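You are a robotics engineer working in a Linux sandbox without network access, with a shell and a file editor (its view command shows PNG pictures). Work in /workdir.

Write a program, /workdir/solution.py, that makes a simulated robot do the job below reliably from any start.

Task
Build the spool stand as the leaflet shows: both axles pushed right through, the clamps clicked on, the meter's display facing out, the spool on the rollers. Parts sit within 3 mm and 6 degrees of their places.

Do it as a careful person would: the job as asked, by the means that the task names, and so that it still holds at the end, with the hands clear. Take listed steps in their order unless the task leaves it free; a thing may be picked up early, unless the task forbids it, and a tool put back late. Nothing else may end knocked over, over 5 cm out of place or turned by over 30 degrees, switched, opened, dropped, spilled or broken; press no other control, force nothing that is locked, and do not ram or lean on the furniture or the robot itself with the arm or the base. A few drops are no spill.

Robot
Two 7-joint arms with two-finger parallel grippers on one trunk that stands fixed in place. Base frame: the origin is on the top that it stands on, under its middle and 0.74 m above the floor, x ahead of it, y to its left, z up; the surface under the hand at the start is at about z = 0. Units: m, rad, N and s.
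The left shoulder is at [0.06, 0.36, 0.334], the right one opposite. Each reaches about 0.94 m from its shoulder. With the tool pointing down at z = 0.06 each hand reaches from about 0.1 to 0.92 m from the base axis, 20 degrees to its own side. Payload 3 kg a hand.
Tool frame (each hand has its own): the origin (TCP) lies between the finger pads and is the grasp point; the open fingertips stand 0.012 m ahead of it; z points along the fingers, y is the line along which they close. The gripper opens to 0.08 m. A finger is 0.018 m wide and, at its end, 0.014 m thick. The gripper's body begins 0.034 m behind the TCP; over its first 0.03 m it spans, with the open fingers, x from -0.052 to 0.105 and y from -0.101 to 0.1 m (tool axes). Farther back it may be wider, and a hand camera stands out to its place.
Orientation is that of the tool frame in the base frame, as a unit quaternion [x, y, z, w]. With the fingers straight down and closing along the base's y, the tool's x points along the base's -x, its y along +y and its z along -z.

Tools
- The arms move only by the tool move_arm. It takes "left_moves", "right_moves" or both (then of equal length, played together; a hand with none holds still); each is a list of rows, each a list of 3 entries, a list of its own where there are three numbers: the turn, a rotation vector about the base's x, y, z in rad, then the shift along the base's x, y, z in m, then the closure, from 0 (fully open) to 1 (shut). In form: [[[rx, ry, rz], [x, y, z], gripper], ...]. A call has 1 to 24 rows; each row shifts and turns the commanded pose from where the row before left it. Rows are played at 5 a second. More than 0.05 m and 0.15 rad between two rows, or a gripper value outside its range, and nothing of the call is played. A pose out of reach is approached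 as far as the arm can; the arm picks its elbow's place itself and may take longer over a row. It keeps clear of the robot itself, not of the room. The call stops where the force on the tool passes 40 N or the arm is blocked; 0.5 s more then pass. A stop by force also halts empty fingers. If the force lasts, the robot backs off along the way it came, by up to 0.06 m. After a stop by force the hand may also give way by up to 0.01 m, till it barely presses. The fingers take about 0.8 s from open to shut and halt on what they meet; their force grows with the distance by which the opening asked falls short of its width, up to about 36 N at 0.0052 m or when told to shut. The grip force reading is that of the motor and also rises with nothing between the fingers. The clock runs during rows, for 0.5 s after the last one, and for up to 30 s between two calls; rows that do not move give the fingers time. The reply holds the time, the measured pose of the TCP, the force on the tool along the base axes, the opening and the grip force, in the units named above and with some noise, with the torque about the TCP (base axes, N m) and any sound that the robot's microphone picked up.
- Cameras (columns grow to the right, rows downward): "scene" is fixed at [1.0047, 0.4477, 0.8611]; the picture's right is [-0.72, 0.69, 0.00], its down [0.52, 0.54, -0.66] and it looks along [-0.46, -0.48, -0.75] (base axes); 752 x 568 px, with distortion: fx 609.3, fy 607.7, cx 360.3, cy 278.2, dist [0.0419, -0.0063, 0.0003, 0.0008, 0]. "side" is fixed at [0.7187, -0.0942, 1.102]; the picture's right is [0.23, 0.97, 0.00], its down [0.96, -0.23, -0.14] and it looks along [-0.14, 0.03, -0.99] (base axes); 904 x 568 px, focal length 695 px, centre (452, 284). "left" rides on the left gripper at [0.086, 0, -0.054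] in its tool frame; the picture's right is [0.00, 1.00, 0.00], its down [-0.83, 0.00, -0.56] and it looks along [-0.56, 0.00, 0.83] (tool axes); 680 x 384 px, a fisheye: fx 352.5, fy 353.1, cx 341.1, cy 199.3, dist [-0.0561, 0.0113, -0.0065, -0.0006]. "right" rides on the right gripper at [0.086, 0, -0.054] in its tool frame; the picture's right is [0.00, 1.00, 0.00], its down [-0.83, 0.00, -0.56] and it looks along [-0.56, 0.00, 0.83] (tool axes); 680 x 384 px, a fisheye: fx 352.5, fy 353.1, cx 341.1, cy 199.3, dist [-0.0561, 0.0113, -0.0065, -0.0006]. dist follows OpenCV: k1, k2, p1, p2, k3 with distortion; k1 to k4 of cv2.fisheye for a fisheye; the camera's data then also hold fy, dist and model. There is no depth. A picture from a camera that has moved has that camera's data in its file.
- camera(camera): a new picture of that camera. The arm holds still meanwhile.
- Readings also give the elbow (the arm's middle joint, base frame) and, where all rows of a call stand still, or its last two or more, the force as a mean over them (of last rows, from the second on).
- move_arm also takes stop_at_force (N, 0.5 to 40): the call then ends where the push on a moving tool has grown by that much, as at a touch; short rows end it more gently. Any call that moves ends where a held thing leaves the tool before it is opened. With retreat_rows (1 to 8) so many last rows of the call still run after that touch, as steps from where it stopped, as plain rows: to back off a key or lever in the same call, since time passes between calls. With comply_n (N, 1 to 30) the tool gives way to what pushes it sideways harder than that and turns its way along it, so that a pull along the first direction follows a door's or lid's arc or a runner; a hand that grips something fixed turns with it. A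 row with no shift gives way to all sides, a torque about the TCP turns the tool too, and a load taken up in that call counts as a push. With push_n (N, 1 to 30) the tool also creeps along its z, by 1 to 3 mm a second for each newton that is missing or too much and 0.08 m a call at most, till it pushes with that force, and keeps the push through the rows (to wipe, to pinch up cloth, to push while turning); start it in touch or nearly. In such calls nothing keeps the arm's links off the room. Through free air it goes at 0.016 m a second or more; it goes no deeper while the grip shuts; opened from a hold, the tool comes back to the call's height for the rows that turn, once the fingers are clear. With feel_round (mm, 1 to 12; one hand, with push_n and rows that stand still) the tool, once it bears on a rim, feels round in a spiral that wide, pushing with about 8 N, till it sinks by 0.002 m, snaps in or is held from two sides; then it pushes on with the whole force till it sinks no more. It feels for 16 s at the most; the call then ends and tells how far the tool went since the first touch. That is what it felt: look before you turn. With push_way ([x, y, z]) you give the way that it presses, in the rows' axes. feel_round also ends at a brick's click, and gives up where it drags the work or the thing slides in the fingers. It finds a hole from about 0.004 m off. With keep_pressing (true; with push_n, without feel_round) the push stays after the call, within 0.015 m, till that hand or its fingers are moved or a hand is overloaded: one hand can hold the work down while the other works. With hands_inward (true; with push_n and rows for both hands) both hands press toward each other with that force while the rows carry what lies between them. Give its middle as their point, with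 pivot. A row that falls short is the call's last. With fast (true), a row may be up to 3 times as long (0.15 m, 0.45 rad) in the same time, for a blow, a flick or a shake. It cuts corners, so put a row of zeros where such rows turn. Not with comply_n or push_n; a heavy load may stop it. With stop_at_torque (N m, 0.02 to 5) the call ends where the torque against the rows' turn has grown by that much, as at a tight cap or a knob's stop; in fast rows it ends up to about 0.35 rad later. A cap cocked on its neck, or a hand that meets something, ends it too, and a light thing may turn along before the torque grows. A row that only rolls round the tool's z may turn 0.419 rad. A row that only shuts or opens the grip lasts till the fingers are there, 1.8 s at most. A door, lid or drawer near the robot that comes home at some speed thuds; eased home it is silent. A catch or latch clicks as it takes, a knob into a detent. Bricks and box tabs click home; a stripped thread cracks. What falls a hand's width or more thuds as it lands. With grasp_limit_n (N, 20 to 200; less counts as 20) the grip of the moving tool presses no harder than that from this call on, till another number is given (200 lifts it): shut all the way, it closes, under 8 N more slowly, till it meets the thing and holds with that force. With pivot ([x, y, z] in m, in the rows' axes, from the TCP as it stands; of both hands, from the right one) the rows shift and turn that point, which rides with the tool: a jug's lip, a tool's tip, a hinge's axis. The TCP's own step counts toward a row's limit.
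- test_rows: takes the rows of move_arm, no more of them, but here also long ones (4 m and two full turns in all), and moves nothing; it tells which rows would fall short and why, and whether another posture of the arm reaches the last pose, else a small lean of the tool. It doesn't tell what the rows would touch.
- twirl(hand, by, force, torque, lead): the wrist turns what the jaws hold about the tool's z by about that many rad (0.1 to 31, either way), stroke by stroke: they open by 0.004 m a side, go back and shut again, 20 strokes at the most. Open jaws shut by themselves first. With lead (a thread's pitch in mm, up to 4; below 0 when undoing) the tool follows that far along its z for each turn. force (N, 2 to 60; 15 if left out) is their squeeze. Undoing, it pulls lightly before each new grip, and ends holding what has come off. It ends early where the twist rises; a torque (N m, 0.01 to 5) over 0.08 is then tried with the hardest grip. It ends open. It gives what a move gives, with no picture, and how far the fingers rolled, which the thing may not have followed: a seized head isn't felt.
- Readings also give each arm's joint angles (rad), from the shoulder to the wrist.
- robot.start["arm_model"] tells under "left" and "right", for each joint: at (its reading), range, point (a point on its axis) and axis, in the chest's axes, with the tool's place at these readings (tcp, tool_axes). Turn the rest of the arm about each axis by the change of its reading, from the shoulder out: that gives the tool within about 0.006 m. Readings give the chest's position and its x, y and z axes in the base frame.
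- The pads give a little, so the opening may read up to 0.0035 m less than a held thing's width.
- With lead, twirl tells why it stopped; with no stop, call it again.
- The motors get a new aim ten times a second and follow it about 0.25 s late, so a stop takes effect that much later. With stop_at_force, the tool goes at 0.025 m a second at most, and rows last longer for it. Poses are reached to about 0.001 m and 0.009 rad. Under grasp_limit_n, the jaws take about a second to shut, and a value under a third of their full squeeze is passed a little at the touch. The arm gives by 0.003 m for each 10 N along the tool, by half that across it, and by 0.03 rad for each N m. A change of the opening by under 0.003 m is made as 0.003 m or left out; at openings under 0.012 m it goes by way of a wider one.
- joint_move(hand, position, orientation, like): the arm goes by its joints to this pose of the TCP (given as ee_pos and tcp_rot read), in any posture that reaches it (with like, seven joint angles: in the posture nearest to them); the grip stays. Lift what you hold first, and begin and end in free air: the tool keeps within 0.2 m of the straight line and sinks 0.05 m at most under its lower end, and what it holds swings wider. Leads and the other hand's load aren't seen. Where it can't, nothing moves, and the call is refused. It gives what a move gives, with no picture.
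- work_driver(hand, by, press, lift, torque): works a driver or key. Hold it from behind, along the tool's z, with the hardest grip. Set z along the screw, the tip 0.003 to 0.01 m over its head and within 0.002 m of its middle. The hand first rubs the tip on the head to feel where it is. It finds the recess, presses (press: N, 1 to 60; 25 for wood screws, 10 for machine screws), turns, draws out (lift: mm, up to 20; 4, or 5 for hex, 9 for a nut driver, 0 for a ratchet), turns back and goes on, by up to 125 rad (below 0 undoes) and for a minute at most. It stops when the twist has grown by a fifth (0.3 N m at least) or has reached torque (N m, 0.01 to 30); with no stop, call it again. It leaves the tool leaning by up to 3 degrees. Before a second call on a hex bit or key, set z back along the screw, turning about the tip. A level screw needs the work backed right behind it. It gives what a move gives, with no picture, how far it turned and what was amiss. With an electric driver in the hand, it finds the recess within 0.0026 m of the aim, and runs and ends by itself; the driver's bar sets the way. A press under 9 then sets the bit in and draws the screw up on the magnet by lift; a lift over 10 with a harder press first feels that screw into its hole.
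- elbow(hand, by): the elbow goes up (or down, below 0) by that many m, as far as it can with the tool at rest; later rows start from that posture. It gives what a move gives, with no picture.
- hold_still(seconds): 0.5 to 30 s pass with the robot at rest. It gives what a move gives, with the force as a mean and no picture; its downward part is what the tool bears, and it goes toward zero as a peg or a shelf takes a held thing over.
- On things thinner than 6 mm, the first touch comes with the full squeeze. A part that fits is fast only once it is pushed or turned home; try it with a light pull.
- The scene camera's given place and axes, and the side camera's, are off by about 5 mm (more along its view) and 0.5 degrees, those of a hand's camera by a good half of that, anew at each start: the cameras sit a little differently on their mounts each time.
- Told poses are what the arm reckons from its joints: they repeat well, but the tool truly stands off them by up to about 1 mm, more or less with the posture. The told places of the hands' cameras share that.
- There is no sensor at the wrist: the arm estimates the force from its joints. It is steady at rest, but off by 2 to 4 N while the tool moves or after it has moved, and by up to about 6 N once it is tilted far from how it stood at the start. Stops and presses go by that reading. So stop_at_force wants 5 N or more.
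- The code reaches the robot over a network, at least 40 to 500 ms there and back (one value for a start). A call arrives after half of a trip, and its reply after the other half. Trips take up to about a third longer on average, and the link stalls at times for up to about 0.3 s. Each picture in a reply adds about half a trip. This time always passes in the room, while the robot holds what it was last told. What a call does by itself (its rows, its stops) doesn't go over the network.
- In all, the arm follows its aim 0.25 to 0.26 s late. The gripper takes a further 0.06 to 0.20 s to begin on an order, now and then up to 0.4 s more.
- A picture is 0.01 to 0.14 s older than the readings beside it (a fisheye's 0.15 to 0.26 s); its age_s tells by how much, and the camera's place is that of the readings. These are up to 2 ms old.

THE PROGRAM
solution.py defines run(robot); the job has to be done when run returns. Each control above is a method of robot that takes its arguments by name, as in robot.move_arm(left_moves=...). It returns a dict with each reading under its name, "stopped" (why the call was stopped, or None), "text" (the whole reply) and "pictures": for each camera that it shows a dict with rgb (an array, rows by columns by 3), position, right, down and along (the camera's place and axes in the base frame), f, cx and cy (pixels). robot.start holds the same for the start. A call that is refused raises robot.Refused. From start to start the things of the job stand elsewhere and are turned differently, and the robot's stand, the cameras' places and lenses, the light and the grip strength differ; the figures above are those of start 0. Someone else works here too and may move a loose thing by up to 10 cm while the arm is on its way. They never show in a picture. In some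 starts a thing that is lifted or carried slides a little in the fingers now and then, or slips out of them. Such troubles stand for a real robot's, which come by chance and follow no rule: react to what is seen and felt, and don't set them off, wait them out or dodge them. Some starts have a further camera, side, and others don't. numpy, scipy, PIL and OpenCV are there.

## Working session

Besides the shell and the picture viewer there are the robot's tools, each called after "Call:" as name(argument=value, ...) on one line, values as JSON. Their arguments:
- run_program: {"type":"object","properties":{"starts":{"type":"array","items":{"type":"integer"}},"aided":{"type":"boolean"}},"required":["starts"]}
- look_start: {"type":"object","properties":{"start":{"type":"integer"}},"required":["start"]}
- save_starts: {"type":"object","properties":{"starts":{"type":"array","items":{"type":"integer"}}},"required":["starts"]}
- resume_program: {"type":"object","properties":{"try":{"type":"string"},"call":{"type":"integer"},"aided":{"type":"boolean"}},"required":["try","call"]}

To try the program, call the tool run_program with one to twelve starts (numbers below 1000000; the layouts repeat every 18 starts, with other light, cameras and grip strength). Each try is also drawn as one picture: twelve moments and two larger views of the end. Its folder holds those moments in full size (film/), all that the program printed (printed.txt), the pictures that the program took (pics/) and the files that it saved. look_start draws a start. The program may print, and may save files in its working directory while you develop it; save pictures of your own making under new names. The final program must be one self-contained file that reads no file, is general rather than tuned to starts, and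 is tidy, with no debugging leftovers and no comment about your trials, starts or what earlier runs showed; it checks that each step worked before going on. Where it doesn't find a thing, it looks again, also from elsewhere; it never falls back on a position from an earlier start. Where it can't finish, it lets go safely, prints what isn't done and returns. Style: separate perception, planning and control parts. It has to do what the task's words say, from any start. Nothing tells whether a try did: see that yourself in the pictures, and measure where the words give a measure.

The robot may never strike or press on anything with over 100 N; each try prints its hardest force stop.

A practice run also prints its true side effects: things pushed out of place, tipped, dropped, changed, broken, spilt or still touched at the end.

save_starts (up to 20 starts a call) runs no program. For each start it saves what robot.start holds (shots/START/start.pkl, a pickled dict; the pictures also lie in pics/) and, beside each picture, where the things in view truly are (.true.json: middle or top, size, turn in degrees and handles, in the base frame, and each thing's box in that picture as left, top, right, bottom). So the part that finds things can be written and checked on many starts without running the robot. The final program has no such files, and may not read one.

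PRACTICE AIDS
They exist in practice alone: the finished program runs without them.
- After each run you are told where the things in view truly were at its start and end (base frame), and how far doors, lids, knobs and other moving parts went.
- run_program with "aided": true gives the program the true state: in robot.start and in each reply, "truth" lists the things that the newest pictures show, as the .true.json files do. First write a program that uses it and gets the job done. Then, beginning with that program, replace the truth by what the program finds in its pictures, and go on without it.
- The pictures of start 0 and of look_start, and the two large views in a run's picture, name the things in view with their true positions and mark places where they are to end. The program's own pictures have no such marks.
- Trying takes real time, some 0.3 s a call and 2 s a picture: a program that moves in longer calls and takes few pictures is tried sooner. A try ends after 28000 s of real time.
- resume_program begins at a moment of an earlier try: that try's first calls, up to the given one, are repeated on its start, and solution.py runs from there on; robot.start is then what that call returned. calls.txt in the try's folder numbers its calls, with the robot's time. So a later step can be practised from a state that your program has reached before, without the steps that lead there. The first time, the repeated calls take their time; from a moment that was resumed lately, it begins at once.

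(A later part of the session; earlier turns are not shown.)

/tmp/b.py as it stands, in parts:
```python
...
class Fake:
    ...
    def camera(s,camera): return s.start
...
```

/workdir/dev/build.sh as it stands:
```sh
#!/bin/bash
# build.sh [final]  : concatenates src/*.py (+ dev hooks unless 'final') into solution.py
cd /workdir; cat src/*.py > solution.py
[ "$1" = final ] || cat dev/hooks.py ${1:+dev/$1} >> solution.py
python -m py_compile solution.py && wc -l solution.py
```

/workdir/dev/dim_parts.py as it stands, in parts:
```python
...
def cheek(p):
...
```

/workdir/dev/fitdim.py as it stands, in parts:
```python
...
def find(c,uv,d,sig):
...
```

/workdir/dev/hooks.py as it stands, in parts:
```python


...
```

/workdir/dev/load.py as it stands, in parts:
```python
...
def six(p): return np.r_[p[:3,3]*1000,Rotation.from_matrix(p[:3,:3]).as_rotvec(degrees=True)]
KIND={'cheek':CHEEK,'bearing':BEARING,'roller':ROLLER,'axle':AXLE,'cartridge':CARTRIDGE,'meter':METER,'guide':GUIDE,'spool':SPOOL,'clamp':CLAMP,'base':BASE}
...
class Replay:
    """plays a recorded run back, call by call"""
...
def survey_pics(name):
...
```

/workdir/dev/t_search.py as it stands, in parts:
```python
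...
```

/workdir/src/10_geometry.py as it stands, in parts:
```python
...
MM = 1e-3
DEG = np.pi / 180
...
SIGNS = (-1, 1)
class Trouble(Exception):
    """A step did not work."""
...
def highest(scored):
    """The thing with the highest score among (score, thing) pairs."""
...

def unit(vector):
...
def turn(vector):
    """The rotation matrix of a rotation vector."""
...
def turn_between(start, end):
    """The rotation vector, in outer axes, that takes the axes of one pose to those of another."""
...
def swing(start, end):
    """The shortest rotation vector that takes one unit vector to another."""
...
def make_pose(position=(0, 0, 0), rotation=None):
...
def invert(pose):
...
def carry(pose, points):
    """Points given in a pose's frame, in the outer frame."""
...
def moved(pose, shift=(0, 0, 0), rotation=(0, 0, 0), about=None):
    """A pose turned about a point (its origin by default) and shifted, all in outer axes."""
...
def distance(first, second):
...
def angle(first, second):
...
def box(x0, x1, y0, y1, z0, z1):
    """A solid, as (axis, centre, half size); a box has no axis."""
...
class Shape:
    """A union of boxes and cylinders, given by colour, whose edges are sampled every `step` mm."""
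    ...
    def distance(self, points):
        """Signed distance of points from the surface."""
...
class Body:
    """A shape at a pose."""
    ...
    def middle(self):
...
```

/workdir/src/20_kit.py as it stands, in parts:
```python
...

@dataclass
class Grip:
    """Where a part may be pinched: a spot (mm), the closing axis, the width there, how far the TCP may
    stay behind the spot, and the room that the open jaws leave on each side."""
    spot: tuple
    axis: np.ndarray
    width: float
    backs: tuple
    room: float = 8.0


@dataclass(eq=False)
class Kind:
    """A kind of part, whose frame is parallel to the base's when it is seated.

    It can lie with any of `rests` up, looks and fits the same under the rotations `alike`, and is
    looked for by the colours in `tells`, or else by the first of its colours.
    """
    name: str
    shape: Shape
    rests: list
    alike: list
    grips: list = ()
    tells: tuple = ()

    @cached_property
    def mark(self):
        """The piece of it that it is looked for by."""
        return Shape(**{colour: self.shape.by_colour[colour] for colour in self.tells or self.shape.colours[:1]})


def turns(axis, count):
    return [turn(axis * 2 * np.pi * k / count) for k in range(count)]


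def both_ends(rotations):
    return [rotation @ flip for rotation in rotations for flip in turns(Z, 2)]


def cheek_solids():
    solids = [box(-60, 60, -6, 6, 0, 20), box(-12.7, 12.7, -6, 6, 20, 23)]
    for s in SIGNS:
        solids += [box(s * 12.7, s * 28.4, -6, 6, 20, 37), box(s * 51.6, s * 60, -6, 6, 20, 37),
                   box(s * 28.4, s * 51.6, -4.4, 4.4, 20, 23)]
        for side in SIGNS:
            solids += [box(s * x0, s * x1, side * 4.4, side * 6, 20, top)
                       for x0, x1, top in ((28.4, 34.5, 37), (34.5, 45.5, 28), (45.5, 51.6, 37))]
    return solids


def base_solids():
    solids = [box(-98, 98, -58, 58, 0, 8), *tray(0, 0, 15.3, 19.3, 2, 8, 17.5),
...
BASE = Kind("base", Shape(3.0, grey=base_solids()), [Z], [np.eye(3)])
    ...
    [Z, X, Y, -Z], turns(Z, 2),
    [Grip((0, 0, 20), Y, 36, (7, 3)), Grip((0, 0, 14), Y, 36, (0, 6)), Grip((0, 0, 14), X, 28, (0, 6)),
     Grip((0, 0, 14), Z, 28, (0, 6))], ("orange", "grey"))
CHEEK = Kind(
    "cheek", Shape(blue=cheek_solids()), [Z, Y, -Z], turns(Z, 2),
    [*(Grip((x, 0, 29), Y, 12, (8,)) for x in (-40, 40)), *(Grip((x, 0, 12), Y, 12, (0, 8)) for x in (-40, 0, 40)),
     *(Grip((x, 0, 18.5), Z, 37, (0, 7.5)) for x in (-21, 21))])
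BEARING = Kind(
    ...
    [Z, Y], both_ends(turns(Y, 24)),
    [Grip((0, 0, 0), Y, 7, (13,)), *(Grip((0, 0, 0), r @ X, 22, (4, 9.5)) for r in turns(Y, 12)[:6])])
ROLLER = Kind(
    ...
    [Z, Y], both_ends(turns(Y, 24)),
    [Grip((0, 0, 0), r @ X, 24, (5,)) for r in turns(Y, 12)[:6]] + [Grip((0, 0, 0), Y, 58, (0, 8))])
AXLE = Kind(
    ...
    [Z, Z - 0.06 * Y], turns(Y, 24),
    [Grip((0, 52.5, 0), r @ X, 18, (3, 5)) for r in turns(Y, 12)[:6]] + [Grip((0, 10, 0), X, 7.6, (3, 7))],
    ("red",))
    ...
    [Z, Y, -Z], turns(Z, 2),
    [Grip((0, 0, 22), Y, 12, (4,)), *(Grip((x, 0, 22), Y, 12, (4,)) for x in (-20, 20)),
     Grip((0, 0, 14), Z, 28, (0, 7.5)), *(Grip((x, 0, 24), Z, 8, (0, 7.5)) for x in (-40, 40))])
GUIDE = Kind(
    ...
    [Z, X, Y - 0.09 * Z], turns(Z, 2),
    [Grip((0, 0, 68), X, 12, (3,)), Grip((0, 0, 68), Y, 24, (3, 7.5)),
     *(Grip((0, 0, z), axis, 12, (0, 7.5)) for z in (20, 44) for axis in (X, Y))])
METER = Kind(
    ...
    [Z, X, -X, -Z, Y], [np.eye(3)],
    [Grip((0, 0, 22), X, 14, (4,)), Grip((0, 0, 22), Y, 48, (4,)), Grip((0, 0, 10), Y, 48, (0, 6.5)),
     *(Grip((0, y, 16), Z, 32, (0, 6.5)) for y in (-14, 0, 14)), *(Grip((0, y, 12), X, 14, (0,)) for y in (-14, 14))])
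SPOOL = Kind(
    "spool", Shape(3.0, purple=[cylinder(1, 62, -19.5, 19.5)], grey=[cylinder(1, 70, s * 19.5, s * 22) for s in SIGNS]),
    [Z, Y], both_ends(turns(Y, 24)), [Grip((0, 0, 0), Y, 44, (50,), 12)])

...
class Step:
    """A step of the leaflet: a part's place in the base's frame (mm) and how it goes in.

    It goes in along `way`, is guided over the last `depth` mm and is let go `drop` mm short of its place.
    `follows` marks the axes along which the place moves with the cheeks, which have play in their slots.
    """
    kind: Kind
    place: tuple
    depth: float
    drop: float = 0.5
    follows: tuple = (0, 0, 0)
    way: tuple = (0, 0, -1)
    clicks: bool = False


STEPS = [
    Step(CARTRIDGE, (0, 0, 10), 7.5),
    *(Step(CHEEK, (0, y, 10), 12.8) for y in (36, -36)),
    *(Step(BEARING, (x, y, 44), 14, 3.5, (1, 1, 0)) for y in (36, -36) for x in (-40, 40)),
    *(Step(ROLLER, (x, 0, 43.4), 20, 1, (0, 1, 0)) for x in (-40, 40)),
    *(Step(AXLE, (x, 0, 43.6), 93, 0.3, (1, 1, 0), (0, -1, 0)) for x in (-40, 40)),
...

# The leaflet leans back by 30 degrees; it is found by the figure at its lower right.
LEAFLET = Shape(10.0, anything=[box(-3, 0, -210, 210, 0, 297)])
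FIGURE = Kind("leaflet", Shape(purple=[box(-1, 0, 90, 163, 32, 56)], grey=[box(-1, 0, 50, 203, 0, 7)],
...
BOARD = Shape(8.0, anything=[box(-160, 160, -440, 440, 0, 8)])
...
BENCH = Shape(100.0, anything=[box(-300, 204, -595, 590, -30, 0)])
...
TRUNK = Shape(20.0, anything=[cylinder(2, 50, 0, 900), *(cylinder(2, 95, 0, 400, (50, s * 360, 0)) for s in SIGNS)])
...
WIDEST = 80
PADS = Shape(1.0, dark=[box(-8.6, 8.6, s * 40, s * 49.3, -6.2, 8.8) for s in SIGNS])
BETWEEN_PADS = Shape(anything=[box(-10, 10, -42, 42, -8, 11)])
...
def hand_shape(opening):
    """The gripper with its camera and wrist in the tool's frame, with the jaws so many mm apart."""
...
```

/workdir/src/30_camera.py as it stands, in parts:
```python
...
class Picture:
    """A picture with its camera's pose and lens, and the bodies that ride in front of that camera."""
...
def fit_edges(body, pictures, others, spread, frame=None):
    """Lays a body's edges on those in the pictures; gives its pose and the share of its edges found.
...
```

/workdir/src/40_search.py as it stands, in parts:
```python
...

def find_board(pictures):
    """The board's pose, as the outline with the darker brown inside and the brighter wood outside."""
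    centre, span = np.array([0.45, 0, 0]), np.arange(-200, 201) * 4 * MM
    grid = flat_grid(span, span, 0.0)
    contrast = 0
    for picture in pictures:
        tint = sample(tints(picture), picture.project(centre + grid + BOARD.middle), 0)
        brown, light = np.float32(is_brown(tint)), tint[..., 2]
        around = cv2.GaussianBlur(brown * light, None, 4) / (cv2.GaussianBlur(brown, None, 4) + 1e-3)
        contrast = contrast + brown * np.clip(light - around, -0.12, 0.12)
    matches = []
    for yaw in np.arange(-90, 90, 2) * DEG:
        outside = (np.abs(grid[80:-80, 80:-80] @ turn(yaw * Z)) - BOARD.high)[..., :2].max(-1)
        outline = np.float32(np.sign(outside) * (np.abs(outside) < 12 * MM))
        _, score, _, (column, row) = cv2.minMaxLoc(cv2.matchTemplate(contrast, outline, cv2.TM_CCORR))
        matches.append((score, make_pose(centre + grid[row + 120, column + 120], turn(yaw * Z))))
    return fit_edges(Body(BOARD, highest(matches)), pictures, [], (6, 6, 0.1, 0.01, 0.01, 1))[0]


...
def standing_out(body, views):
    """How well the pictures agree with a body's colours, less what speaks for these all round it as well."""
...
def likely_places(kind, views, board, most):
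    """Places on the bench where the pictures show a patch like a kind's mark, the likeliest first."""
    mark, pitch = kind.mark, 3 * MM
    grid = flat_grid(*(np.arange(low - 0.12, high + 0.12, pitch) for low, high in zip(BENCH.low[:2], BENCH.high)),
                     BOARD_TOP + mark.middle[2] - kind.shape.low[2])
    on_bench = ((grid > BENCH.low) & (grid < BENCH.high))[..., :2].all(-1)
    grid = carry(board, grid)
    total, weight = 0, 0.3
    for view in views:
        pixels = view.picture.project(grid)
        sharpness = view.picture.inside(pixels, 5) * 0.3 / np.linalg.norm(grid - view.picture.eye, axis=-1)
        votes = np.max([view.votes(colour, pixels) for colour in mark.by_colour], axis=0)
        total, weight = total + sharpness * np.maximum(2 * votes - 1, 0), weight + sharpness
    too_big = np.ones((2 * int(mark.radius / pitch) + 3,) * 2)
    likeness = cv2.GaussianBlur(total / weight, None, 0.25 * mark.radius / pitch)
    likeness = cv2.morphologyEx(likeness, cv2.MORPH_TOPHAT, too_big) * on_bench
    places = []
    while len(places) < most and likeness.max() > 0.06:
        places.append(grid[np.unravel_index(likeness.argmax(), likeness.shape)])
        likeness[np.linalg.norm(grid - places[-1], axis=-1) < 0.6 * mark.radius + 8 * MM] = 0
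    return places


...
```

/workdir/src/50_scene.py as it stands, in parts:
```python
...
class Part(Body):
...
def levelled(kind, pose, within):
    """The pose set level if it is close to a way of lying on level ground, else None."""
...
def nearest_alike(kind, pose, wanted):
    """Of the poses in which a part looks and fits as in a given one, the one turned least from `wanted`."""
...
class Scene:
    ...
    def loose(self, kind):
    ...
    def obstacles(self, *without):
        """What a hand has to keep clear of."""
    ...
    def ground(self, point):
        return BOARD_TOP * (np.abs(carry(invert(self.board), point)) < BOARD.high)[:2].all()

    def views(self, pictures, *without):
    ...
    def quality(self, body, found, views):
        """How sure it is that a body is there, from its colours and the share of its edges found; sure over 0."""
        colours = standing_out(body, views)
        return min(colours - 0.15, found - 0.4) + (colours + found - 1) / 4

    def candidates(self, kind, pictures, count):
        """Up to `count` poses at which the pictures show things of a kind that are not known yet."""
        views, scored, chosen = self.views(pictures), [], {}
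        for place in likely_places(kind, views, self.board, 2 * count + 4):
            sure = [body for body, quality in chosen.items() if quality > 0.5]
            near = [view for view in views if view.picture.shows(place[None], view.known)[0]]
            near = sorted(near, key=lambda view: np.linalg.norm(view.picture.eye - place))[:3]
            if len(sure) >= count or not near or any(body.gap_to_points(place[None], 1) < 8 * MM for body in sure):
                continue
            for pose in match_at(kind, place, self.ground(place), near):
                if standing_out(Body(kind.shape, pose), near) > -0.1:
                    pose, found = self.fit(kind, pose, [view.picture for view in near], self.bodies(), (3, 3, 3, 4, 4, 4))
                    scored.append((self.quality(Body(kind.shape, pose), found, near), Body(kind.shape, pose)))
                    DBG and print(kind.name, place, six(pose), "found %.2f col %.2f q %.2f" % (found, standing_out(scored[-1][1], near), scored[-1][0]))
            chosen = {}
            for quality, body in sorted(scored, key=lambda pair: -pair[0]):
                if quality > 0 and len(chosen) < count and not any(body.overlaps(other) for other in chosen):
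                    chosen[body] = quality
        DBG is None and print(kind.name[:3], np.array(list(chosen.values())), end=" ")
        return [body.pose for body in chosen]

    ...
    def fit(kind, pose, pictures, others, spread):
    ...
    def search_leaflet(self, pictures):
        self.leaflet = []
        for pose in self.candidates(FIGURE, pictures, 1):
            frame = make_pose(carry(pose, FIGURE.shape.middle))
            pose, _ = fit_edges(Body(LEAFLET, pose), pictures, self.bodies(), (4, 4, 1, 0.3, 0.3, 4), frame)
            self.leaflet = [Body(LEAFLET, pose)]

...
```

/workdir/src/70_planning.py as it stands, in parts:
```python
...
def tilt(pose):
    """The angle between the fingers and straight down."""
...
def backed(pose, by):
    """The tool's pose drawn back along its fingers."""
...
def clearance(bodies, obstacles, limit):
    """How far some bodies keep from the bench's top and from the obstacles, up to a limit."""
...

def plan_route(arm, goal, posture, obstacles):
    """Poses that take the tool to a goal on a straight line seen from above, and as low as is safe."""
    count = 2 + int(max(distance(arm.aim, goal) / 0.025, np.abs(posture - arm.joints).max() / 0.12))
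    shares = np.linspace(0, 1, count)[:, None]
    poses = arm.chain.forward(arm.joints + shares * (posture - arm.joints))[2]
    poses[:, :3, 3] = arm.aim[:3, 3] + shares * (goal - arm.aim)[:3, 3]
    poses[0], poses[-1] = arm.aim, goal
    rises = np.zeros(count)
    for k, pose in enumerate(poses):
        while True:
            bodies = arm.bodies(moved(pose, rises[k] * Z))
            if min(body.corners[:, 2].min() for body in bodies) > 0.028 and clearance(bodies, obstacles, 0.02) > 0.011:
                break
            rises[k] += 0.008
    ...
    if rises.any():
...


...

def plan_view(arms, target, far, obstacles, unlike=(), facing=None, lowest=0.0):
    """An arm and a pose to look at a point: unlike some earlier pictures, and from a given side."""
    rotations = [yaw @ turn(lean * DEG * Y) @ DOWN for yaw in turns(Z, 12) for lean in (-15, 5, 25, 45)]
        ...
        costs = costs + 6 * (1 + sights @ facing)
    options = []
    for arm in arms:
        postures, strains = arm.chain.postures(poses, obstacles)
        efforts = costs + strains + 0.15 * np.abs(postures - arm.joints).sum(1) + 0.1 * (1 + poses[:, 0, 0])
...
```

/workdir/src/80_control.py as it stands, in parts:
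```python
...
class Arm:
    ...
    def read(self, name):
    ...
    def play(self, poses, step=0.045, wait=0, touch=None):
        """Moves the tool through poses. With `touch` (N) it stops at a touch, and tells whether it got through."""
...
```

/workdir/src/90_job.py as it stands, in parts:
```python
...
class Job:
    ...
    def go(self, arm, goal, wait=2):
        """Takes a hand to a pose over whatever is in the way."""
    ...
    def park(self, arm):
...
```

View /tmp/s.png

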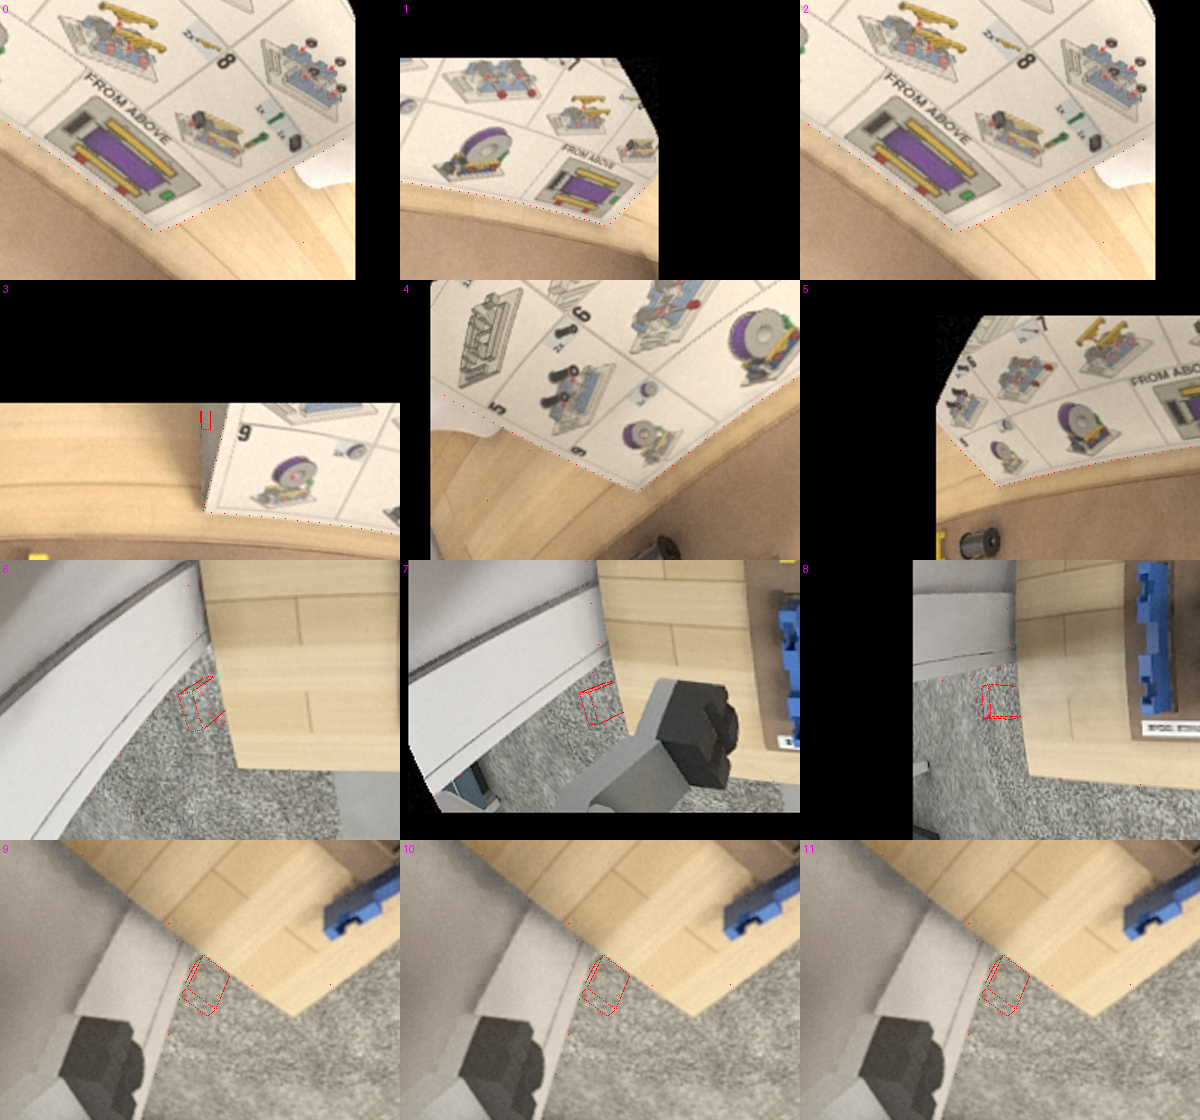

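```bash
cd /workdir && python - <<'EOF'
p='src/20_kit.py'; s=open(p).read()
s=s.replace('''LEAFLET = Shape(10.0, anything=[box(-3, 0, -210, 210, 0, 297)])''','''SHEET = Shape(10.0, anything=[box(-3, 0, -210, 210, 0, 297)])
LEAFLET = Shape(10.0, anything=[box(-back, 0, -211, 211, low, 297) for back, low in ((25, 0), (65, 25), (128, 55))])''')
s=s.replace("# The leaflet leans back by 30 degrees;","# The leaflet lies on a wedge and leans back by 30 degrees;")
open(p,'w').write(s)
p='src/50_scene.py'; s=open(p).read()
s=s.replace("fit_edges(Body(LEAFLET, pose), pictures","fit_edges(Body(SHEET, pose), pictures")
s=s.replace("if quality > 0.5]","if quality > 0.35]")
s=s.replace('''        colours = standing_out(body, views)
''','''        colours = standing_out(body, views) if covers(BENCH, self.board, body.middle) else -1
''')
s=s.replace('''BOARD_TOP * (np.abs(carry(invert(self.board), point)) < BOARD.high)[:2].all()''','''BOARD_TOP * covers(BOARD, self.board, point)''')
open(p,'w').write(s)
p='src/40_search.py'; s=open(p).read()
s=s.replace('''    on_bench = ((grid > BENCH.low) & (grid < BENCH.high))[..., :2].all(-1)
''','').replace("too_big) * on_bench","too_big) * covers(BENCH, board, grid)")
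s=s.replace('''def find_board(''','''def covers(shape, pose, points):
    """Whether points lie over or under a level slab."""
    points = carry(invert(pose), points)
    return ((points > shape.low) & (points < shape.high))[..., :2].all(-1)


def find_board(''')
open(p,'w').write(s)
EOF
export OMP_NUM_THREADS=1 OPENBLAS_NUM_THREADS=1; (python dev/t_search.py 0 1 2 3 6 8 > /tmp/a.txt 2>&1 &  python dev/t_search.py 9 10 11 12 14 16 > /tmp/b.txt 2>&1; wait); cat /tmp/a.txt /tmp/b.txt | sed 's/mounts.*//' | sed -E "s/'[a-z]+ \[[^]]*\]',? ?//g" | sed 's/lea.*axl/axl/'
```

```text
axl [0.57 0.52] car [0.37] rol [0.58 0.51] met [0.73] bea [0.53 0.32 0.22 0.1 ] 
 0 t 1.1 21.8 
    []
axl [0.53 0.47] car [0.45] rol [0.47 0.45] met [0.47] bea [0.45 0.3  0.22 0.18] 
 1 t 0.9 22.5 
    []
axl [0.45 0.41] car [0.5] rol [0.55 0.51] met [0.26] bea [0.55 0.49 0.42 0.35] 
 2 t 1.1 30.2 
    []
axl [0.49 0.42] car [0.4] rol [0.5  0.46] met [0.66] bea [0.52 0.44 0.37 0.3 ] 
 3 t 1.1 25.4 
    []
axl [0.43 0.39] car [0.47] rol [0.61 0.5 ] met [0.43] bea [0.45 0.35 0.31 0.23] 
 6 t 1.2 24.9 
    []
axl [0.48 0.28] car [0.41] rol [0.62 0.4 ] met [0.43] bea [0.47 0.27 0.18 0.17] 
 8 t 1.2 29.9 
    []
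axl [0.41 0.41] car [0.43] rol [0.44 0.34] met [0.3] bea [0.54 0.51 0.23 0.21] 
 9 t 1.1 32.5 
    []
axl [0.51 0.48] car [0.47] rol [0.56 0.49] met [0.63] bea [0.47 0.37 0.31 0.24] 
 10 t 1.0 23.7 
    []
axl [0.46 0.46] car [0.47] rol [0.49 0.44] met [0.44] bea [0.55 0.3  0.25 0.14] 
 11 t 1.2 22.2 
    []
axl [0.52 0.38] car [0.52] rol [0.64 0.59] met [0.13] bea [0.62 0.56 0.41 0.39] 
 12 t 1.2 31.9 
    []
axl [0.47 0.41] car [0.52] rol [0.63 0.56] met [0.14] bea [0.32 0.31 0.28 0.25] 
 14 t 1.1 31.9 
    []
axl [0.5  0.48] car [0.48] rol [0.54 0.52] met [0.21] bea [0.62 0.61 0.56 0.49] 
 16 t 1.1 21.7 
    ['MISSING bearing@[ 0.62 -0.17  0.02]', 'EXTRA bearing@[-0.05  0.29  0.01]']
```

```bash
cd /workdir
cat > /tmp/t.py <<'EOF'
import sys; sys.path.insert(0,'/workdir/dev')
import load; from load import *
M=[];D=[]
for n in (0,1,2,3,6,8,9,10,11,12,14,16):
    R,job,pics,shots=survey_pics(f'015_start{n}')
    for a in job.arms:
        cam=invert(shots[a][1][1])@Picture(shots[a][1][0]).pose
        M.append(six(cam@a.mount@invert(cam))[:3]); D.append([six(invert(t)@Picture(d).pose)[:3] for d,t in shots[a]][:4])
M=np.array(M); print(M.mean(0),M.std(0),np.median(M,0)); D=np.array(D); print(D.mean((0,1)),D.std(1).mean(0), D.mean(1).std(0))
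q=np.array([[r[s+'_joint angles'] for s in('left','right')] for m,k,r in R.log if m=='move_arm']); print(q[:,0],q[:,1])
EOF
python /tmp/t.py; grep -n "mm\|grip" dev/exp7.py | head -30
```

```text
[-1.59  0.39  0.04] [1.95 1.63 2.77] [-1.35  0.37 -0.36]
[ 86.39  -0.11 -54.35] [0.14 0.15 0.15] [0.42 0.31 0.14]
[[ 0.52  0.19  0.43  1.83  0.1   1.54  0.41]
 [ 0.28 -0.24  0.18  2.31  0.23  1.47  0.38]
 [ 0.34 -0.18  0.22  2.39  0.42  1.63  0.42]
 [ 0.12 -0.28 -0.03  2.48  0.07  1.72  0.08]
 [ 0.03 -0.38 -0.12  2.47 -0.04  1.05 -0.06]
 [ 0.03 -0.38 -0.12  2.47 -0.04  1.05 -0.06]
 [ 0.03 -0.38 -0.12  2.47 -0.05  1.05 -0.06]
 [ 0.03 -0.38 -0.12  2.47 -0.04  1.05 -0.06]
 [ 0.03 -0.38 -0.12  2.47 -0.04  1.05 -0.06]] [[-0.14 -0.26 -0.    2.33  0.    1.07 -0.15]
 [-0.14 -0.26 -0.    2.33  0.    1.07 -0.15]
 [-0.14 -0.26 -0.    2.33  0.    1.07 -0.15]
 [-0.14 -0.26 -0.    2.33  0.    1.07 -0.15]
 [-0.14 -0.26 -0.    2.33  0.    1.07 -0.15]
 [ 0.03  0.33  0.15  1.65 -0.03  1.25  0.19]
 [-0.01  0.26  0.13  1.71  0.02  1.61  0.12]
 [ 0.22  0.56  0.24  1.26  0.05  1.72  0.45]
 [ 0.15  0.47  0.25  1.55  0.19  1.86  0.4 ]]
6:        A.go([src[0],src[1],0.12],Rr,g(36)); A.go(src,step=0.02,still=1); fine(A,src); A.go(grip=1.0); brief(A,'grasp'); A.go(src+[0,0,0.07],step=0.02,still=2); r=snap(robot,'left','axle lifted')
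12:        A.go(grip=g(30)); A.go(A.p+[0,0,0.08],step=0.02,still=2); r=snap(robot,'left','axle done'); tru(r,'axle')
17:            A.go(src,step=0.02,still=1); fine(A,src); A.go(grip=1.0); A.go(src+[0,0,0.03],step=0.01);A.go([src[0],src[1],.13],still=2); snap(robot,'right','clamp lifted')
26:            A.go(grip=g(24)); A.go(A.p+[0,0,0.04],step=0.02,still=2); r=snap(robot,'right','clamp done'); tru(r,'clamp')
```

```bash
cd /workdir && sed -i 's/PADS = Shape(1.0, dark=\[box(-8.6, 8.6,/PADS = Shape(1.0, dark=[box(-7.4, 9.8,/' src/20_kit.py && python - <<'EOF'
p='src/20_kit.py'; s=open(p).read()
s=s.replace('''    clicks: bool = False

''','''    clicks: bool = False

    @property
    def rise(self):
        """How far over its place the part is held to be seen together with the stand."""
        return (min(self.depth, 23) + 12) * MM

''',1)
open(p,'w').write(s)

p='src/50_scene.py'; s=open(p).read()
s=s.replace('''        colours = standing_out(body, views) if covers(BENCH, self.board, body.middle) else -1
''','''        in_reach = covers(BENCH, self.board, body.middle) and TRUNK.distance(body.middle[None])[0] > 0.04
        colours = standing_out(body, views) if in_reach else -1
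''')
s+='''
    def confirm(self, part, pictures, spread=(4, 4, 3, 4, 4, 4)):
        """Fits a loose part anew; if the pictures don't show it there, it is forgotten."""
        pose, found = self.fit(part.kind, part.pose, pictures, self.bodies(part), spread)
        quality = self.quality(Body(part.shape, pose), found, self.views(pictures, part))
        NOTE("confirm", part, pose, found, quality)
        if quality <= 0:
            self.parts.remove(part)
            raise Trouble(f"the {part.kind.name} is not where it was")
        part.pose = pose

    def seat(self, step):
        """The pose in which a step's part is to end."""
        place = np.array(step.place) * MM
        seat = self.base.pose @ make_pose(place)
        cheeks = [nearest_alike(CHEEK, part.pose, seat) @ make_pose(place - np.array(part.step.place) * MM)
                  for part in self.seated if part.kind is CHEEK and part.step.place[1] * place[1] >= 0]
        if cheeks and any(step.follows):
            shift = np.mean([carry(invert(seat), cheek[:3, 3]) for cheek in cheeks], axis=0) * step.follows
            seat = moved(seat @ make_pose(shift), rotation=turn_between(seat, cheeks[0]) * Z * (len(cheeks) == 1))
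        return seat

    def misfit(self, part, step):
        """How far a part is from its seat: in mm along the way that it goes in and across that, and in degrees."""
        seat = self.base.pose @ make_pose(np.array(step.place) * MM)
        pose = nearest_alike(part.kind, part.pose, seat)
        offset, rotation = carry(invert(seat), pose[:3, 3]) / MM, turn_between(seat, pose)
        if len(part.kind.alike) > 2:
            rotation = swing(seat[:3, 1], pose[:3, 1])
        return -offset @ step.way, np.linalg.norm(np.cross(offset, step.way)), np.linalg.norm(rotation) / DEG

    def follow_stand(self, pictures, spread=(3, 3, 1.5, 0.2, 0.2, 2)):
        """Fits the base anew, with all that sits in it; tells whether the pictures show it there."""
        base = self.base
        pose, found = fit_edges(base, pictures, self.bodies(base), spread)
        NOTE("stand", base, pose, found, 0)
        if found < 0.4:
            return False
        change = levelled(BASE, pose, np.pi) @ invert(base.pose)
        for part in (base, *self.seated):
            part.pose = change @ part.pose
        for part in self.seated:
            if part.kind is CHEEK:
                pose, found = fit_edges(part, pictures, self.bodies(part), (0.6, 0.6, 0.2, 0.1, 0.1, 0.5))
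                NOTE("cheek", part, pose, found, 0)
                part.pose = pose if found > 0.4 else part.pose
        return True
'''
s=s.replace("DBG = 0\n","DBG = 0\nNOTE = lambda *a: None\n")
open(p,'w').write(s)

p='src/70_planning.py'; s=open(p).read()
s=s.replace('''def plan_route(arm, goal, posture, obstacles):
    """Poses that take the tool to a goal on a straight line seen from above, and as low as is safe."""''','''def plan_route(arm, goal, posture, obstacles, floor):
    """Poses that take the tool to a goal on a straight line seen from above, as low over a floor as is safe."""''')
s=s.replace("for body in bodies) > 0.028 and","for body in bodies) > floor and")
s=s.replace('''def plan_view(arms, target, far, obstacles, unlike=(), facing=None, lowest=0.0):
    """An arm and a pose to look at a point: unlike some earlier pictures, and from a given side."""''','''def plan_view(arms, target, far, obstacles, unlike=(), facing=None, lowest=0.0, near=None):
    """An arm and a pose to look at a point: unlike some earlier pictures, from a given side, near a given pose."""''')
s=s.replace('''    options = []
    for arm in arms:
        postures, strains = arm.chain.postures(poses, obstacles)''','''    if near is not None:
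        costs = costs + [angle(pose, near) for pose in poses]
    options = []
    for arm in arms:
        postures, strains = arm.chain.postures(poses, obstacles)''')
s+='''

@dataclass(eq=False)
class Grasp:
    """The tool's pose in a part's frame, with its grip and with how little it is liked."""
    pose: np.ndarray
    grip: Grip
    cost: float = 0.0


@lru_cache(maxsize=None)
def grasps_of(kind):
    grasps = []
    for rank, grip in enumerate(kind.grips):
        for sign, spin, back in itertools.product(SIGNS, turns(Y, 24), grip.backs):
            pose = make_pose(np.array(grip.spot) * MM, turn(swing(Y, sign * grip.axis)) @ spin)
            grasps.append(Grasp(backed(pose, back * MM), grip, grip.cost + 0.3 * grip.backs.index(back)))
    return grasps


@dataclass(eq=False)
class Reach:
    """An arm's tool at a grasp on a part, with the shifts by which it comes there."""
    arm: "Arm"
    grasp: Grasp
    tool: np.ndarray
    cost: float
    shifts: list
    obstacles: list

    @cached_property
    def room(self):
        """The room (mm) that the open jaws can leave on each side of the part there; 0 if there is none."""
        width = self.grasp.grip.width
        for room, margin in ((self.grasp.grip.room, 2.5 * MM), (5, 1.5 * MM), (3, 0.4 * MM)):
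            shape = hand_shape(int(min(width + 2 * room, WIDEST)))
            poses = [self.tool, backed(self.tool, 0.015), backed(self.tool, 0.04)]
            if all(clearance([Body(shape, pose)], self.obstacles, margin) >= margin for pose in poses):
                hands = [Body(hand_shape(int(width)), moved(self.tool, shift)) for shift in self.shifts]
                return room * (clearance(hands, self.obstacles[1:], MM) >= MM)
        return 0

    @property
    def opening(self):
        return min(self.grasp.grip.width + 2 * self.room, WIDEST)

    @property
    def tightness(self):
        return {0: np.inf, 3: 1.0, 5: 0.3}.get(self.room, 0.0)


def find_reaches(arms, grasps, bodies, shifts, obstacles):
    """The ways in which the arms can reach grasps on a part, at the most upright of its like poses."""
    tools = np.array([body.pose for body in bodies]) @ np.array([grasp.pose for grasp in grasps])[:, None]
    downs = -tools[..., 2, 2]
    which, like = np.nonzero((downs > np.cos(64 * DEG)) & (downs > downs.max(1, keepdims=True) - 0.005))
    tools, reaches = tools[which, like], []
    for arm in arms if len(tools) else ():
        postures, strains = arm.chain.postures(tools, obstacles)
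        for k in np.flatnonzero(np.isfinite(strains)):
            grasp = grasps[which[k]]
            cost = strains[k] + 3 * tilt(tools[k]) ** 2 + 0.05 * np.abs(postures[k] - arm.joints).sum()
            reaches.append(Reach(arm, grasp, tools[k], cost, shifts, [bodies[like[k]], *obstacles]))
    return reaches


def pick_reaches(arms, part, scene):
    return find_reaches(arms, grasps_of(part.kind), [part], [0.02 * Z], scene.obstacles(part))


def seat_reaches(arms, grasps, step, scene, part):
    seat = scene.seat(step)
    bodies = [Body(step.kind.shape, seat @ make_pose(rotation=alike)) for alike in step.kind.alike]
    shifts = [-seat[:3, :3] @ step.way * step.depth * MM * share for share in (0.5, 1)] + [step.rise * Z]
    return find_reaches(arms, grasps, bodies, shifts, scene.obstacles(part))


def cheapest(options, extra, most=250):
    """Of (cost, option) pairs, the option that costs least with its extra cost, which is slow to find."""
    best, least = None, np.inf
    for cost, option in sorted(options, key=lambda pair: pair[0])[:most]:
        if cost < least and cost + (more := extra(option)) < least:
            best, least = option, cost + more
    return best


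def plan_direct(picks, seats):
    """A reach to pick a part up with, with which the same hand can also seat it."""
    seats_by_grasp = {}
    for seat in seats:
        seats_by_grasp.setdefault((seat.arm, seat.grasp), []).append(seat)
    options = [(pick.grasp.cost + pick.cost + seat.cost, (pick, seat))
               for pick in picks for seat in seats_by_grasp.get((pick.arm, pick.grasp), ())]
    pair = cheapest(options, lambda pair: pair[0].tightness + (pair[0].room and pair[1].tightness))
    return pair and pair[0]


def plan_seat(arm, step, scene):
    """The reach with which a hand can seat the part that it holds."""
    reaches = seat_reaches([arm], [Grasp(invert(arm.load_in_tool), arm.grip)], step, scene, arm.load)
    return cheapest([(reach.cost, reach) for reach in reaches], lambda reach: reach.tightness)
'''
open(p,'w').write(s)

p='src/20_kit.py'; s=open(p).read()
a=s.index('@dataclass\nclass Grip'); b=s.index('@dataclass(eq=False)\nclass Kind')
s=s[:a]+'''@dataclass
class Grip:
    """Where a part may be pinched: a spot (mm), the closing axis, the width there, how far the TCP may stay
    behind the spot, how little the grip is liked, and the room that the open jaws leave on each side."""
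    spot: tuple
    axis: np.ndarray
    width: float
    backs: tuple
    cost: float = 0.0
    room: float = 9.0


'''+s[b:]
s=s.replace("Grip((0, 0, 14), Y, 36, (0, 6)), Grip((0, 0, 14), X, 28, (0, 6)),\n     Grip((0, 0, 14), Z, 28, (0, 6))]","Grip((0, 0, 14), Y, 36, (0, 6), 2), Grip((0, 0, 14), X, 28, (0, 6), 2),\n     Grip((0, 0, 14), Z, 28, (0, 6), 2)]")
s=s.replace("Y, 12, (0, 8)) for x in (-40, 0, 40))","Y, 12, (0, 8), 3) for x in (-40, 0, 40))").replace("Z, 37, (0, 7.5))","Z, 37, (0, 7.5), 2)")
s=s.replace("r @ X, 22, (4, 9.5))","r @ X, 22, (4, 9.5), 3)").replace("Y, 58, (0, 8))","Y, 58, (0, 8), 3)")
s=s.replace("X, 7.6, (3, 7))","X, 7.6, (3, 7), 3)")
s=s.replace("Y, 12, (4,)) for x in (-20, 20))","Y, 12, (4,), 3) for x in (-20, 20))").replace("Z, 28, (0, 7.5)), *(Grip((x, 0, 24), Z, 8, (0, 7.5))","Z, 28, (0, 7.5), 2), *(Grip((x, 0, 24), Z, 8, (0, 7.5), 2)")
s=s.replace("Y, 24, (3, 7.5)),","Y, 24, (3, 7.5), 1),").replace("axis, 12, (0, 7.5))","axis, 12, (0, 7.5), 2)")
s=s.replace("Grip((0, 0, 22), Y, 48, (4,)), Grip((0, 0, 10), Y, 48, (0, 6.5)),","Grip((0, 0, 22), Y, 48, (4,), 1), Grip((0, 0, 10), Y, 48, (0, 6.5), 3),").replace("Z, 32, (0, 6.5)) for y in (-14, 0, 14)), *(Grip((0, y, 12), X, 14, (0,)) for y in (-14, 14))])","Z, 32, (0, 6.5), 1) for y in (-14, 0, 14)),\n     *(Grip((0, y, 22), X, 14, (4,), 1) for y in (-14, 14))])")
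s=s.replace("44, (50,), 12)","44, (50,), room=13)")
open(p,'w').write(s)
EOF
cat > dev/t_plan.py <<'EOF'
import sys; sys.path.insert(0,'/workdir/dev')
import load; from load import *
def scene_of(n):
    R=Replay(f'015_start{n}'); job=Job(R); s=job.scene
    for k,p in pickle.load(open(f'/tmp/parts{n}.pkl','rb')):
        if k=='leaflet': s.leaflet=[Body(LEAFLET,p)]
        else: s.parts.append(Part(KIND[k].shape,p,KIND[k]))
    return job,s
def desc(r): return f"{r.arm.side[0]} grip{[i for i,g in enumerate(r.obstacles and CUR.grips) if g is r.grasp.grip][0]} tilt{tilt(r.tool)/DEG:.0f} yaw{np.arctan2(-r.tool[1,0],-r.tool[0,0])/DEG:.0f} room{r.room:.0f} c{r.cost:.1f}"
if __name__=='__main__':
  for n in sys.argv[1:]:
    job,s=scene_of(n); print('==',n)
    for step in STEPS:
        t=time.time(); part=s.loose(step.kind)[0]; CUR=step.kind
        picks=pick_reaches(job.arms,part,s); seats=seat_reaches(job.arms,grasps_of(step.kind),step,s,part); t1=time.time()
        r=plan_direct(picks,seats); out=''
        if r:
            a=r.arm; a.load,a.load_in_tool,a.grip=part,invert(r.grasp.pose),r.grasp.grip; q=plan_seat(a,step,s); a.load=None
            out=desc(r)+' -> '+(desc(q) if q else 'NONE')
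        print(step.kind.name,len(picks),len(seats),'%.1f %.1f'%(t1-t,time.time()-t1),out)
        part.pose=s.seat(step); part.step=step
EOF
python dev/t_plan.py 0 16
```

```text
== 0
cartridge 126 144 0.4 0.1 l grip0 tilt0 yaw1 room9 c0.7 -> l grip0 tilt0 yaw-0 room5 c1.8
cheek 80 206 0.5 0.0 r grip1 tilt0 yaw-0 room9 c0.8 -> r grip1 tilt0 yaw-0 room9 c1.5
cheek 92 206 0.4 0.0 r grip1 tilt0 yaw-0 room9 c0.4 -> r grip1 tilt0 yaw-0 room9 c1.4
bearing 80 1536 1.2 0.1 l grip0 tilt0 yaw-1 room9 c1.0 -> l grip0 tilt0 yaw-0 room9 c1.0
bearing 111 1536 1.2 0.1 r grip0 tilt0 yaw-2 room9 c0.9 -> r grip0 tilt0 yaw-0 room9 c1.1
bearing 89 960 1.2 0.1 r grip0 tilt0 yaw0 room9 c0.7 -> r grip0 tilt0 yaw-0 room9 c1.1
bearing 108 1488 1.1 0.0 r grip0 tilt0 yaw0 room9 c0.6 -> r grip0 tilt0 yaw-0 room9 c1.1
roller 44 864 0.8 1.2 
roller 71 864 0.8 1.2 
axle 100 640 0.7 0.2 l grip0 tilt0 yaw-91 room9 c1.1 -> l grip0 tilt0 yaw-90 room3 c2.2
axle 84 616 0.7 1.0 
clamp 50 144 0.2 0.1 l grip0 tilt0 yaw180 room9 c1.5 -> l grip0 tilt0 yaw-0 room9 c1.1
clamp 28 148 0.2 0.1 r grip0 tilt0 yaw-0 room9 c1.2 -> r grip0 tilt0 yaw-0 room9 c1.2
guide 303 436 0.6 0.1 l grip0 tilt0 yaw-89 room9 c0.4 -> l grip0 tilt0 yaw-90 room9 c0.7
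meter 74 40 0.2 0.1 l grip1 tilt15 yaw34 room9 c0.9 -> l grip1 tilt15 yaw-0 room9 c2.3
spool 23 192 0.1 0.0 l grip0 tilt15 yaw-0 room13 c0.6 -> l grip0 tilt0 yaw-0 room13 c0.1
== 16
cartridge 134 138 0.3 0.1 r grip0 tilt0 yaw44 room9 c0.6 -> r grip0 tilt0 yaw45 room5 c1.9
cheek 52 196 0.4 0.0 r grip0 tilt0 yaw125 room9 c1.1 -> r grip0 tilt0 yaw45 room9 c1.4
cheek 88 192 0.4 0.0 r grip1 tilt0 yaw45 room9 c0.5 -> r grip1 tilt0 yaw45 room9 c1.4
bearing 106 1200 1.2 0.1 r grip0 tilt0 yaw47 room9 c0.8 -> r grip0 tilt0 yaw45 room9 c1.1
bearing 88 1152 1.3 0.1 r grip0 tilt8 yaw43 room9 c0.9 -> r grip0 tilt0 yaw45 room9 c1.0
bearing 19 960 1.1 0.1 
bearing 150 1488 1.1 0.0 r grip0 tilt0 yaw41 room9 c0.6 -> r grip0 tilt0 yaw45 room9 c1.0
roller 42 864 0.7 1.0 
roller 83 840 0.7 1.2 
axle 119 482 0.7 0.2 r grip0 tilt0 yaw134 room9 c1.2 -> r grip0 tilt0 yaw135 room3 c2.2
axle 98 444 0.6 1.1 
clamp 42 144 0.2 0.1 r grip0 tilt6 yaw45 room9 c0.8 -> r grip0 tilt0 yaw45 room9 c1.1
clamp 42 134 0.2 0.1 r grip0 tilt0 yaw45 room9 c0.6 -> r grip0 tilt0 yaw45 room9 c1.1
guide 253 364 0.6 0.1 l grip0 tilt0 yaw-46 room9 c0.5 -> l grip0 tilt0 yaw-45 room9 c0.7
meter 168 46 0.3 0.0 
spool 12 192 0.1 0.0 r grip0 tilt15 yaw45 room13 c1.5 -> r grip0 tilt0 yaw45 room13 c0.2
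```

```bash
cd /workdir && cat > dev/exp8.py <<'EOF'

def _run(robot):
    job = Job(robot); L, R = job.arms
    job.go = lambda arm, goal, wait=2: arm.play(plan_route(arm, goal, arm.chain.postures(goal[None], job.scene.obstacles())[0][0], [], 0.1), wait=wait)
    c = np.array([0.55, 0.0, 0.25])
    def tool(z, y): z = unit(np.array(z, float)); y = unit(np.array(y, float)); return make_pose(c, np.column_stack([np.cross(y, z), y, z]))
    for name, half in (("120", 60), ("150", 75), ("100", 50)):
        s, co = np.sin(half * DEG), np.cos(half * DEG)
        cands = []
        for sl, sr in itertools.product(SIGNS, SIGNS):
            tl = backed(tool((0, -s, -co), (sl, 0, 0)), 0.0095); tr = backed(tool((0, s, -co), sr * np.array([0, co, s])), 0.014)
            st = L.chain.postures(tl[None], job.scene.obstacles())[1][0] + R.chain.postures(tr[None], job.scene.obstacles())[1][0]
            gap = Body(hand_shape(22), tl).gap([Body(hand_shape(20), tr)], 0.05)
            cands.append((-st if gap > 0.001 else -1e9, (tl, tr, gap, st)))
        tl, tr, gap, st = highest(cands); print(name, "gap %.4f strain %.1f" % (gap, st))
        if gap < 0.001: continue
        L.opening, R.opening = 22, 20
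        try:
            job.go(L, backed(tl, 0.15)); job.go(R, backed(tr, 0.15)); L.play([tl], wait=2)
            for b in (0.08, 0.04, 0.02, 0.0):
                R.play([backed(tr, b)], step=0.01, wait=1, touch=10); print(b, "miss %.1f" % (distance(R.pose, backed(tr, b)) * 1000), R.reply["stopped"], R.read("force"), R.reply["left_force"])
            robot.camera(camera="right"); robot.camera(camera="scene")
        except (Trouble, robot.Refused) as e: print("T", e, R.reply["text"][:300])
        R.play([backed(tr, 0.15)]); L.play([backed(tl, 0.15)]); job.park(L); job.park(R)
EOF
dev/build.sh exp8.py
```

```text
1347 solution.py
```

Call:
run_program(starts=[0], aided=true)

```text
start 0: the program ran to its end; ended at 109 s after 41 calls; force stops 0; side effects: none; picture: runs/016_start0/film.png
truly, at the start (base frame, m): side cheek middle [0.55, -0.405, 0.027], turned 90.0 degrees; side cheek middle [0.55, -0.343, 0.027], turned 90.0 degrees; red bearing middle [0.589, -0.265, 0.019], turned 0.0 degrees; red bearing middle [0.589, -0.205, 0.019], turned 0.0 degrees; red bearing middle [0.519, -0.265, 0.019], turned 0.0 degrees; red bearing middle [0.519, -0.205, 0.019], turned 0.0 degrees; flanged roller middle [0.429, -0.235, 0.026], turned 0.0 degrees; knobbed axle middle [0.594, 0.222, 0.021], turned 0.0 degrees; flanged roller middle [0.359, -0.235, 0.026], turned 0.0 degrees; knobbed axle middle [0.534, 0.222, 0.021], turned 0.0 degrees; desiccant cartridge middle [0.57, -0.135, 0.022], turned 90.0 degrees; humidity meter middle [0.553, 0.408, 0.024], turned 125.0 degrees; filament guide middle [0.42, -0.135, 0.048], turned 90.0 degrees; sample spool middle [0.41, 0.32, 0.08], turned -142.0 degrees; bearing clamp middle [0.395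, -0.405, 0.022], turned 90.0 degrees; bearing clamp middle [0.395, -0.343, 0.022], turned 90.0 degrees
truly, at the end (base frame, m): side cheek middle [0.55, -0.405, 0.027], turned 90.0 degrees; side cheek middle [0.55, -0.343, 0.027], turned 90.0 degrees; red bearing middle [0.589, -0.265, 0.019], turned 0.0 degrees; red bearing middle [0.589, -0.205, 0.019], turned 0.0 degrees; red bearing middle [0.519, -0.265, 0.019], turned 0.0 degrees; red bearing middle [0.519, -0.205, 0.019], turned 0.0 degrees; flanged roller middle [0.429, -0.235, 0.026], turned 0.0 degrees; knobbed axle middle [0.594, 0.222, 0.021], turned 0.0 degrees; flanged roller middle [0.359, -0.235, 0.026], turned 0.0 degrees; knobbed axle middle [0.534, 0.222, 0.021], turned 0.0 degrees; desiccant cartridge middle [0.57, -0.135, 0.022], turned 90.0 degrees; humidity meter middle [0.553, 0.408, 0.024], turned 125.0 degrees; filament guide middle [0.42, -0.135, 0.048], turned 90.0 degrees; sample spool middle [0.41, 0.32, 0.08], turned -142.0 degrees; bearing clamp middle [0.395, -0.405, 0.022], turned 90.0 degrees; bearing clamp middle [0.395, -0.343, 0.022], turned 90.0 degrees
120 gap 0.0020 strain 0.7
0.08 miss 1.2 None [-0.1 -1.3 -0.2] [0.7, -0.4, 3.8]
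0.04 miss 1.5 None [-1.3 -2.4 -0.3] [0.7, -0.8, 3.8]
0.02 miss 1.3 None [-0.3 -1.6 -0.7] [0.5, -0.7, 3.9]
0.0 miss 1.3 None [-0.9 -1.4  0.1] [0.6, -0.5, 3.9]
150 gap 0.0021 strain 0.9
0.08 miss 1.2 None [-1.5 -0.3 -0.4] [0.3, 0.8, 4.4]
0.04 miss 1.4 None [-1.4 -1.9 -0.5] [0.4, 0.7, 4.1]
0.02 miss 1.2 None [-0.8 -1.5 -1.7] [0.4, 0.7, 4.1]
0.0 miss 1.9 None [-1.2 -1.  -0.9] [0.2, 0.5, 4.1]
100 gap 0.0020 strain 0.5
0.08 miss 2.1 None [-0.9 -0.8 -0.5] [1.4, 0.9, 2.7]
0.04 miss 3.0 None [-0.1 -1.5 -0.4] [1.1, 0.7, 2.6]
0.02 miss 2.5 None [ 0.  -0.8 -0.2] [1.3, 0.7, 2.8]
0.0 miss 2.5 None [-0.1 -1.  -0.2] [1.3, 0.7, 2.6]
calls 41 pics 6 cpu 2
```

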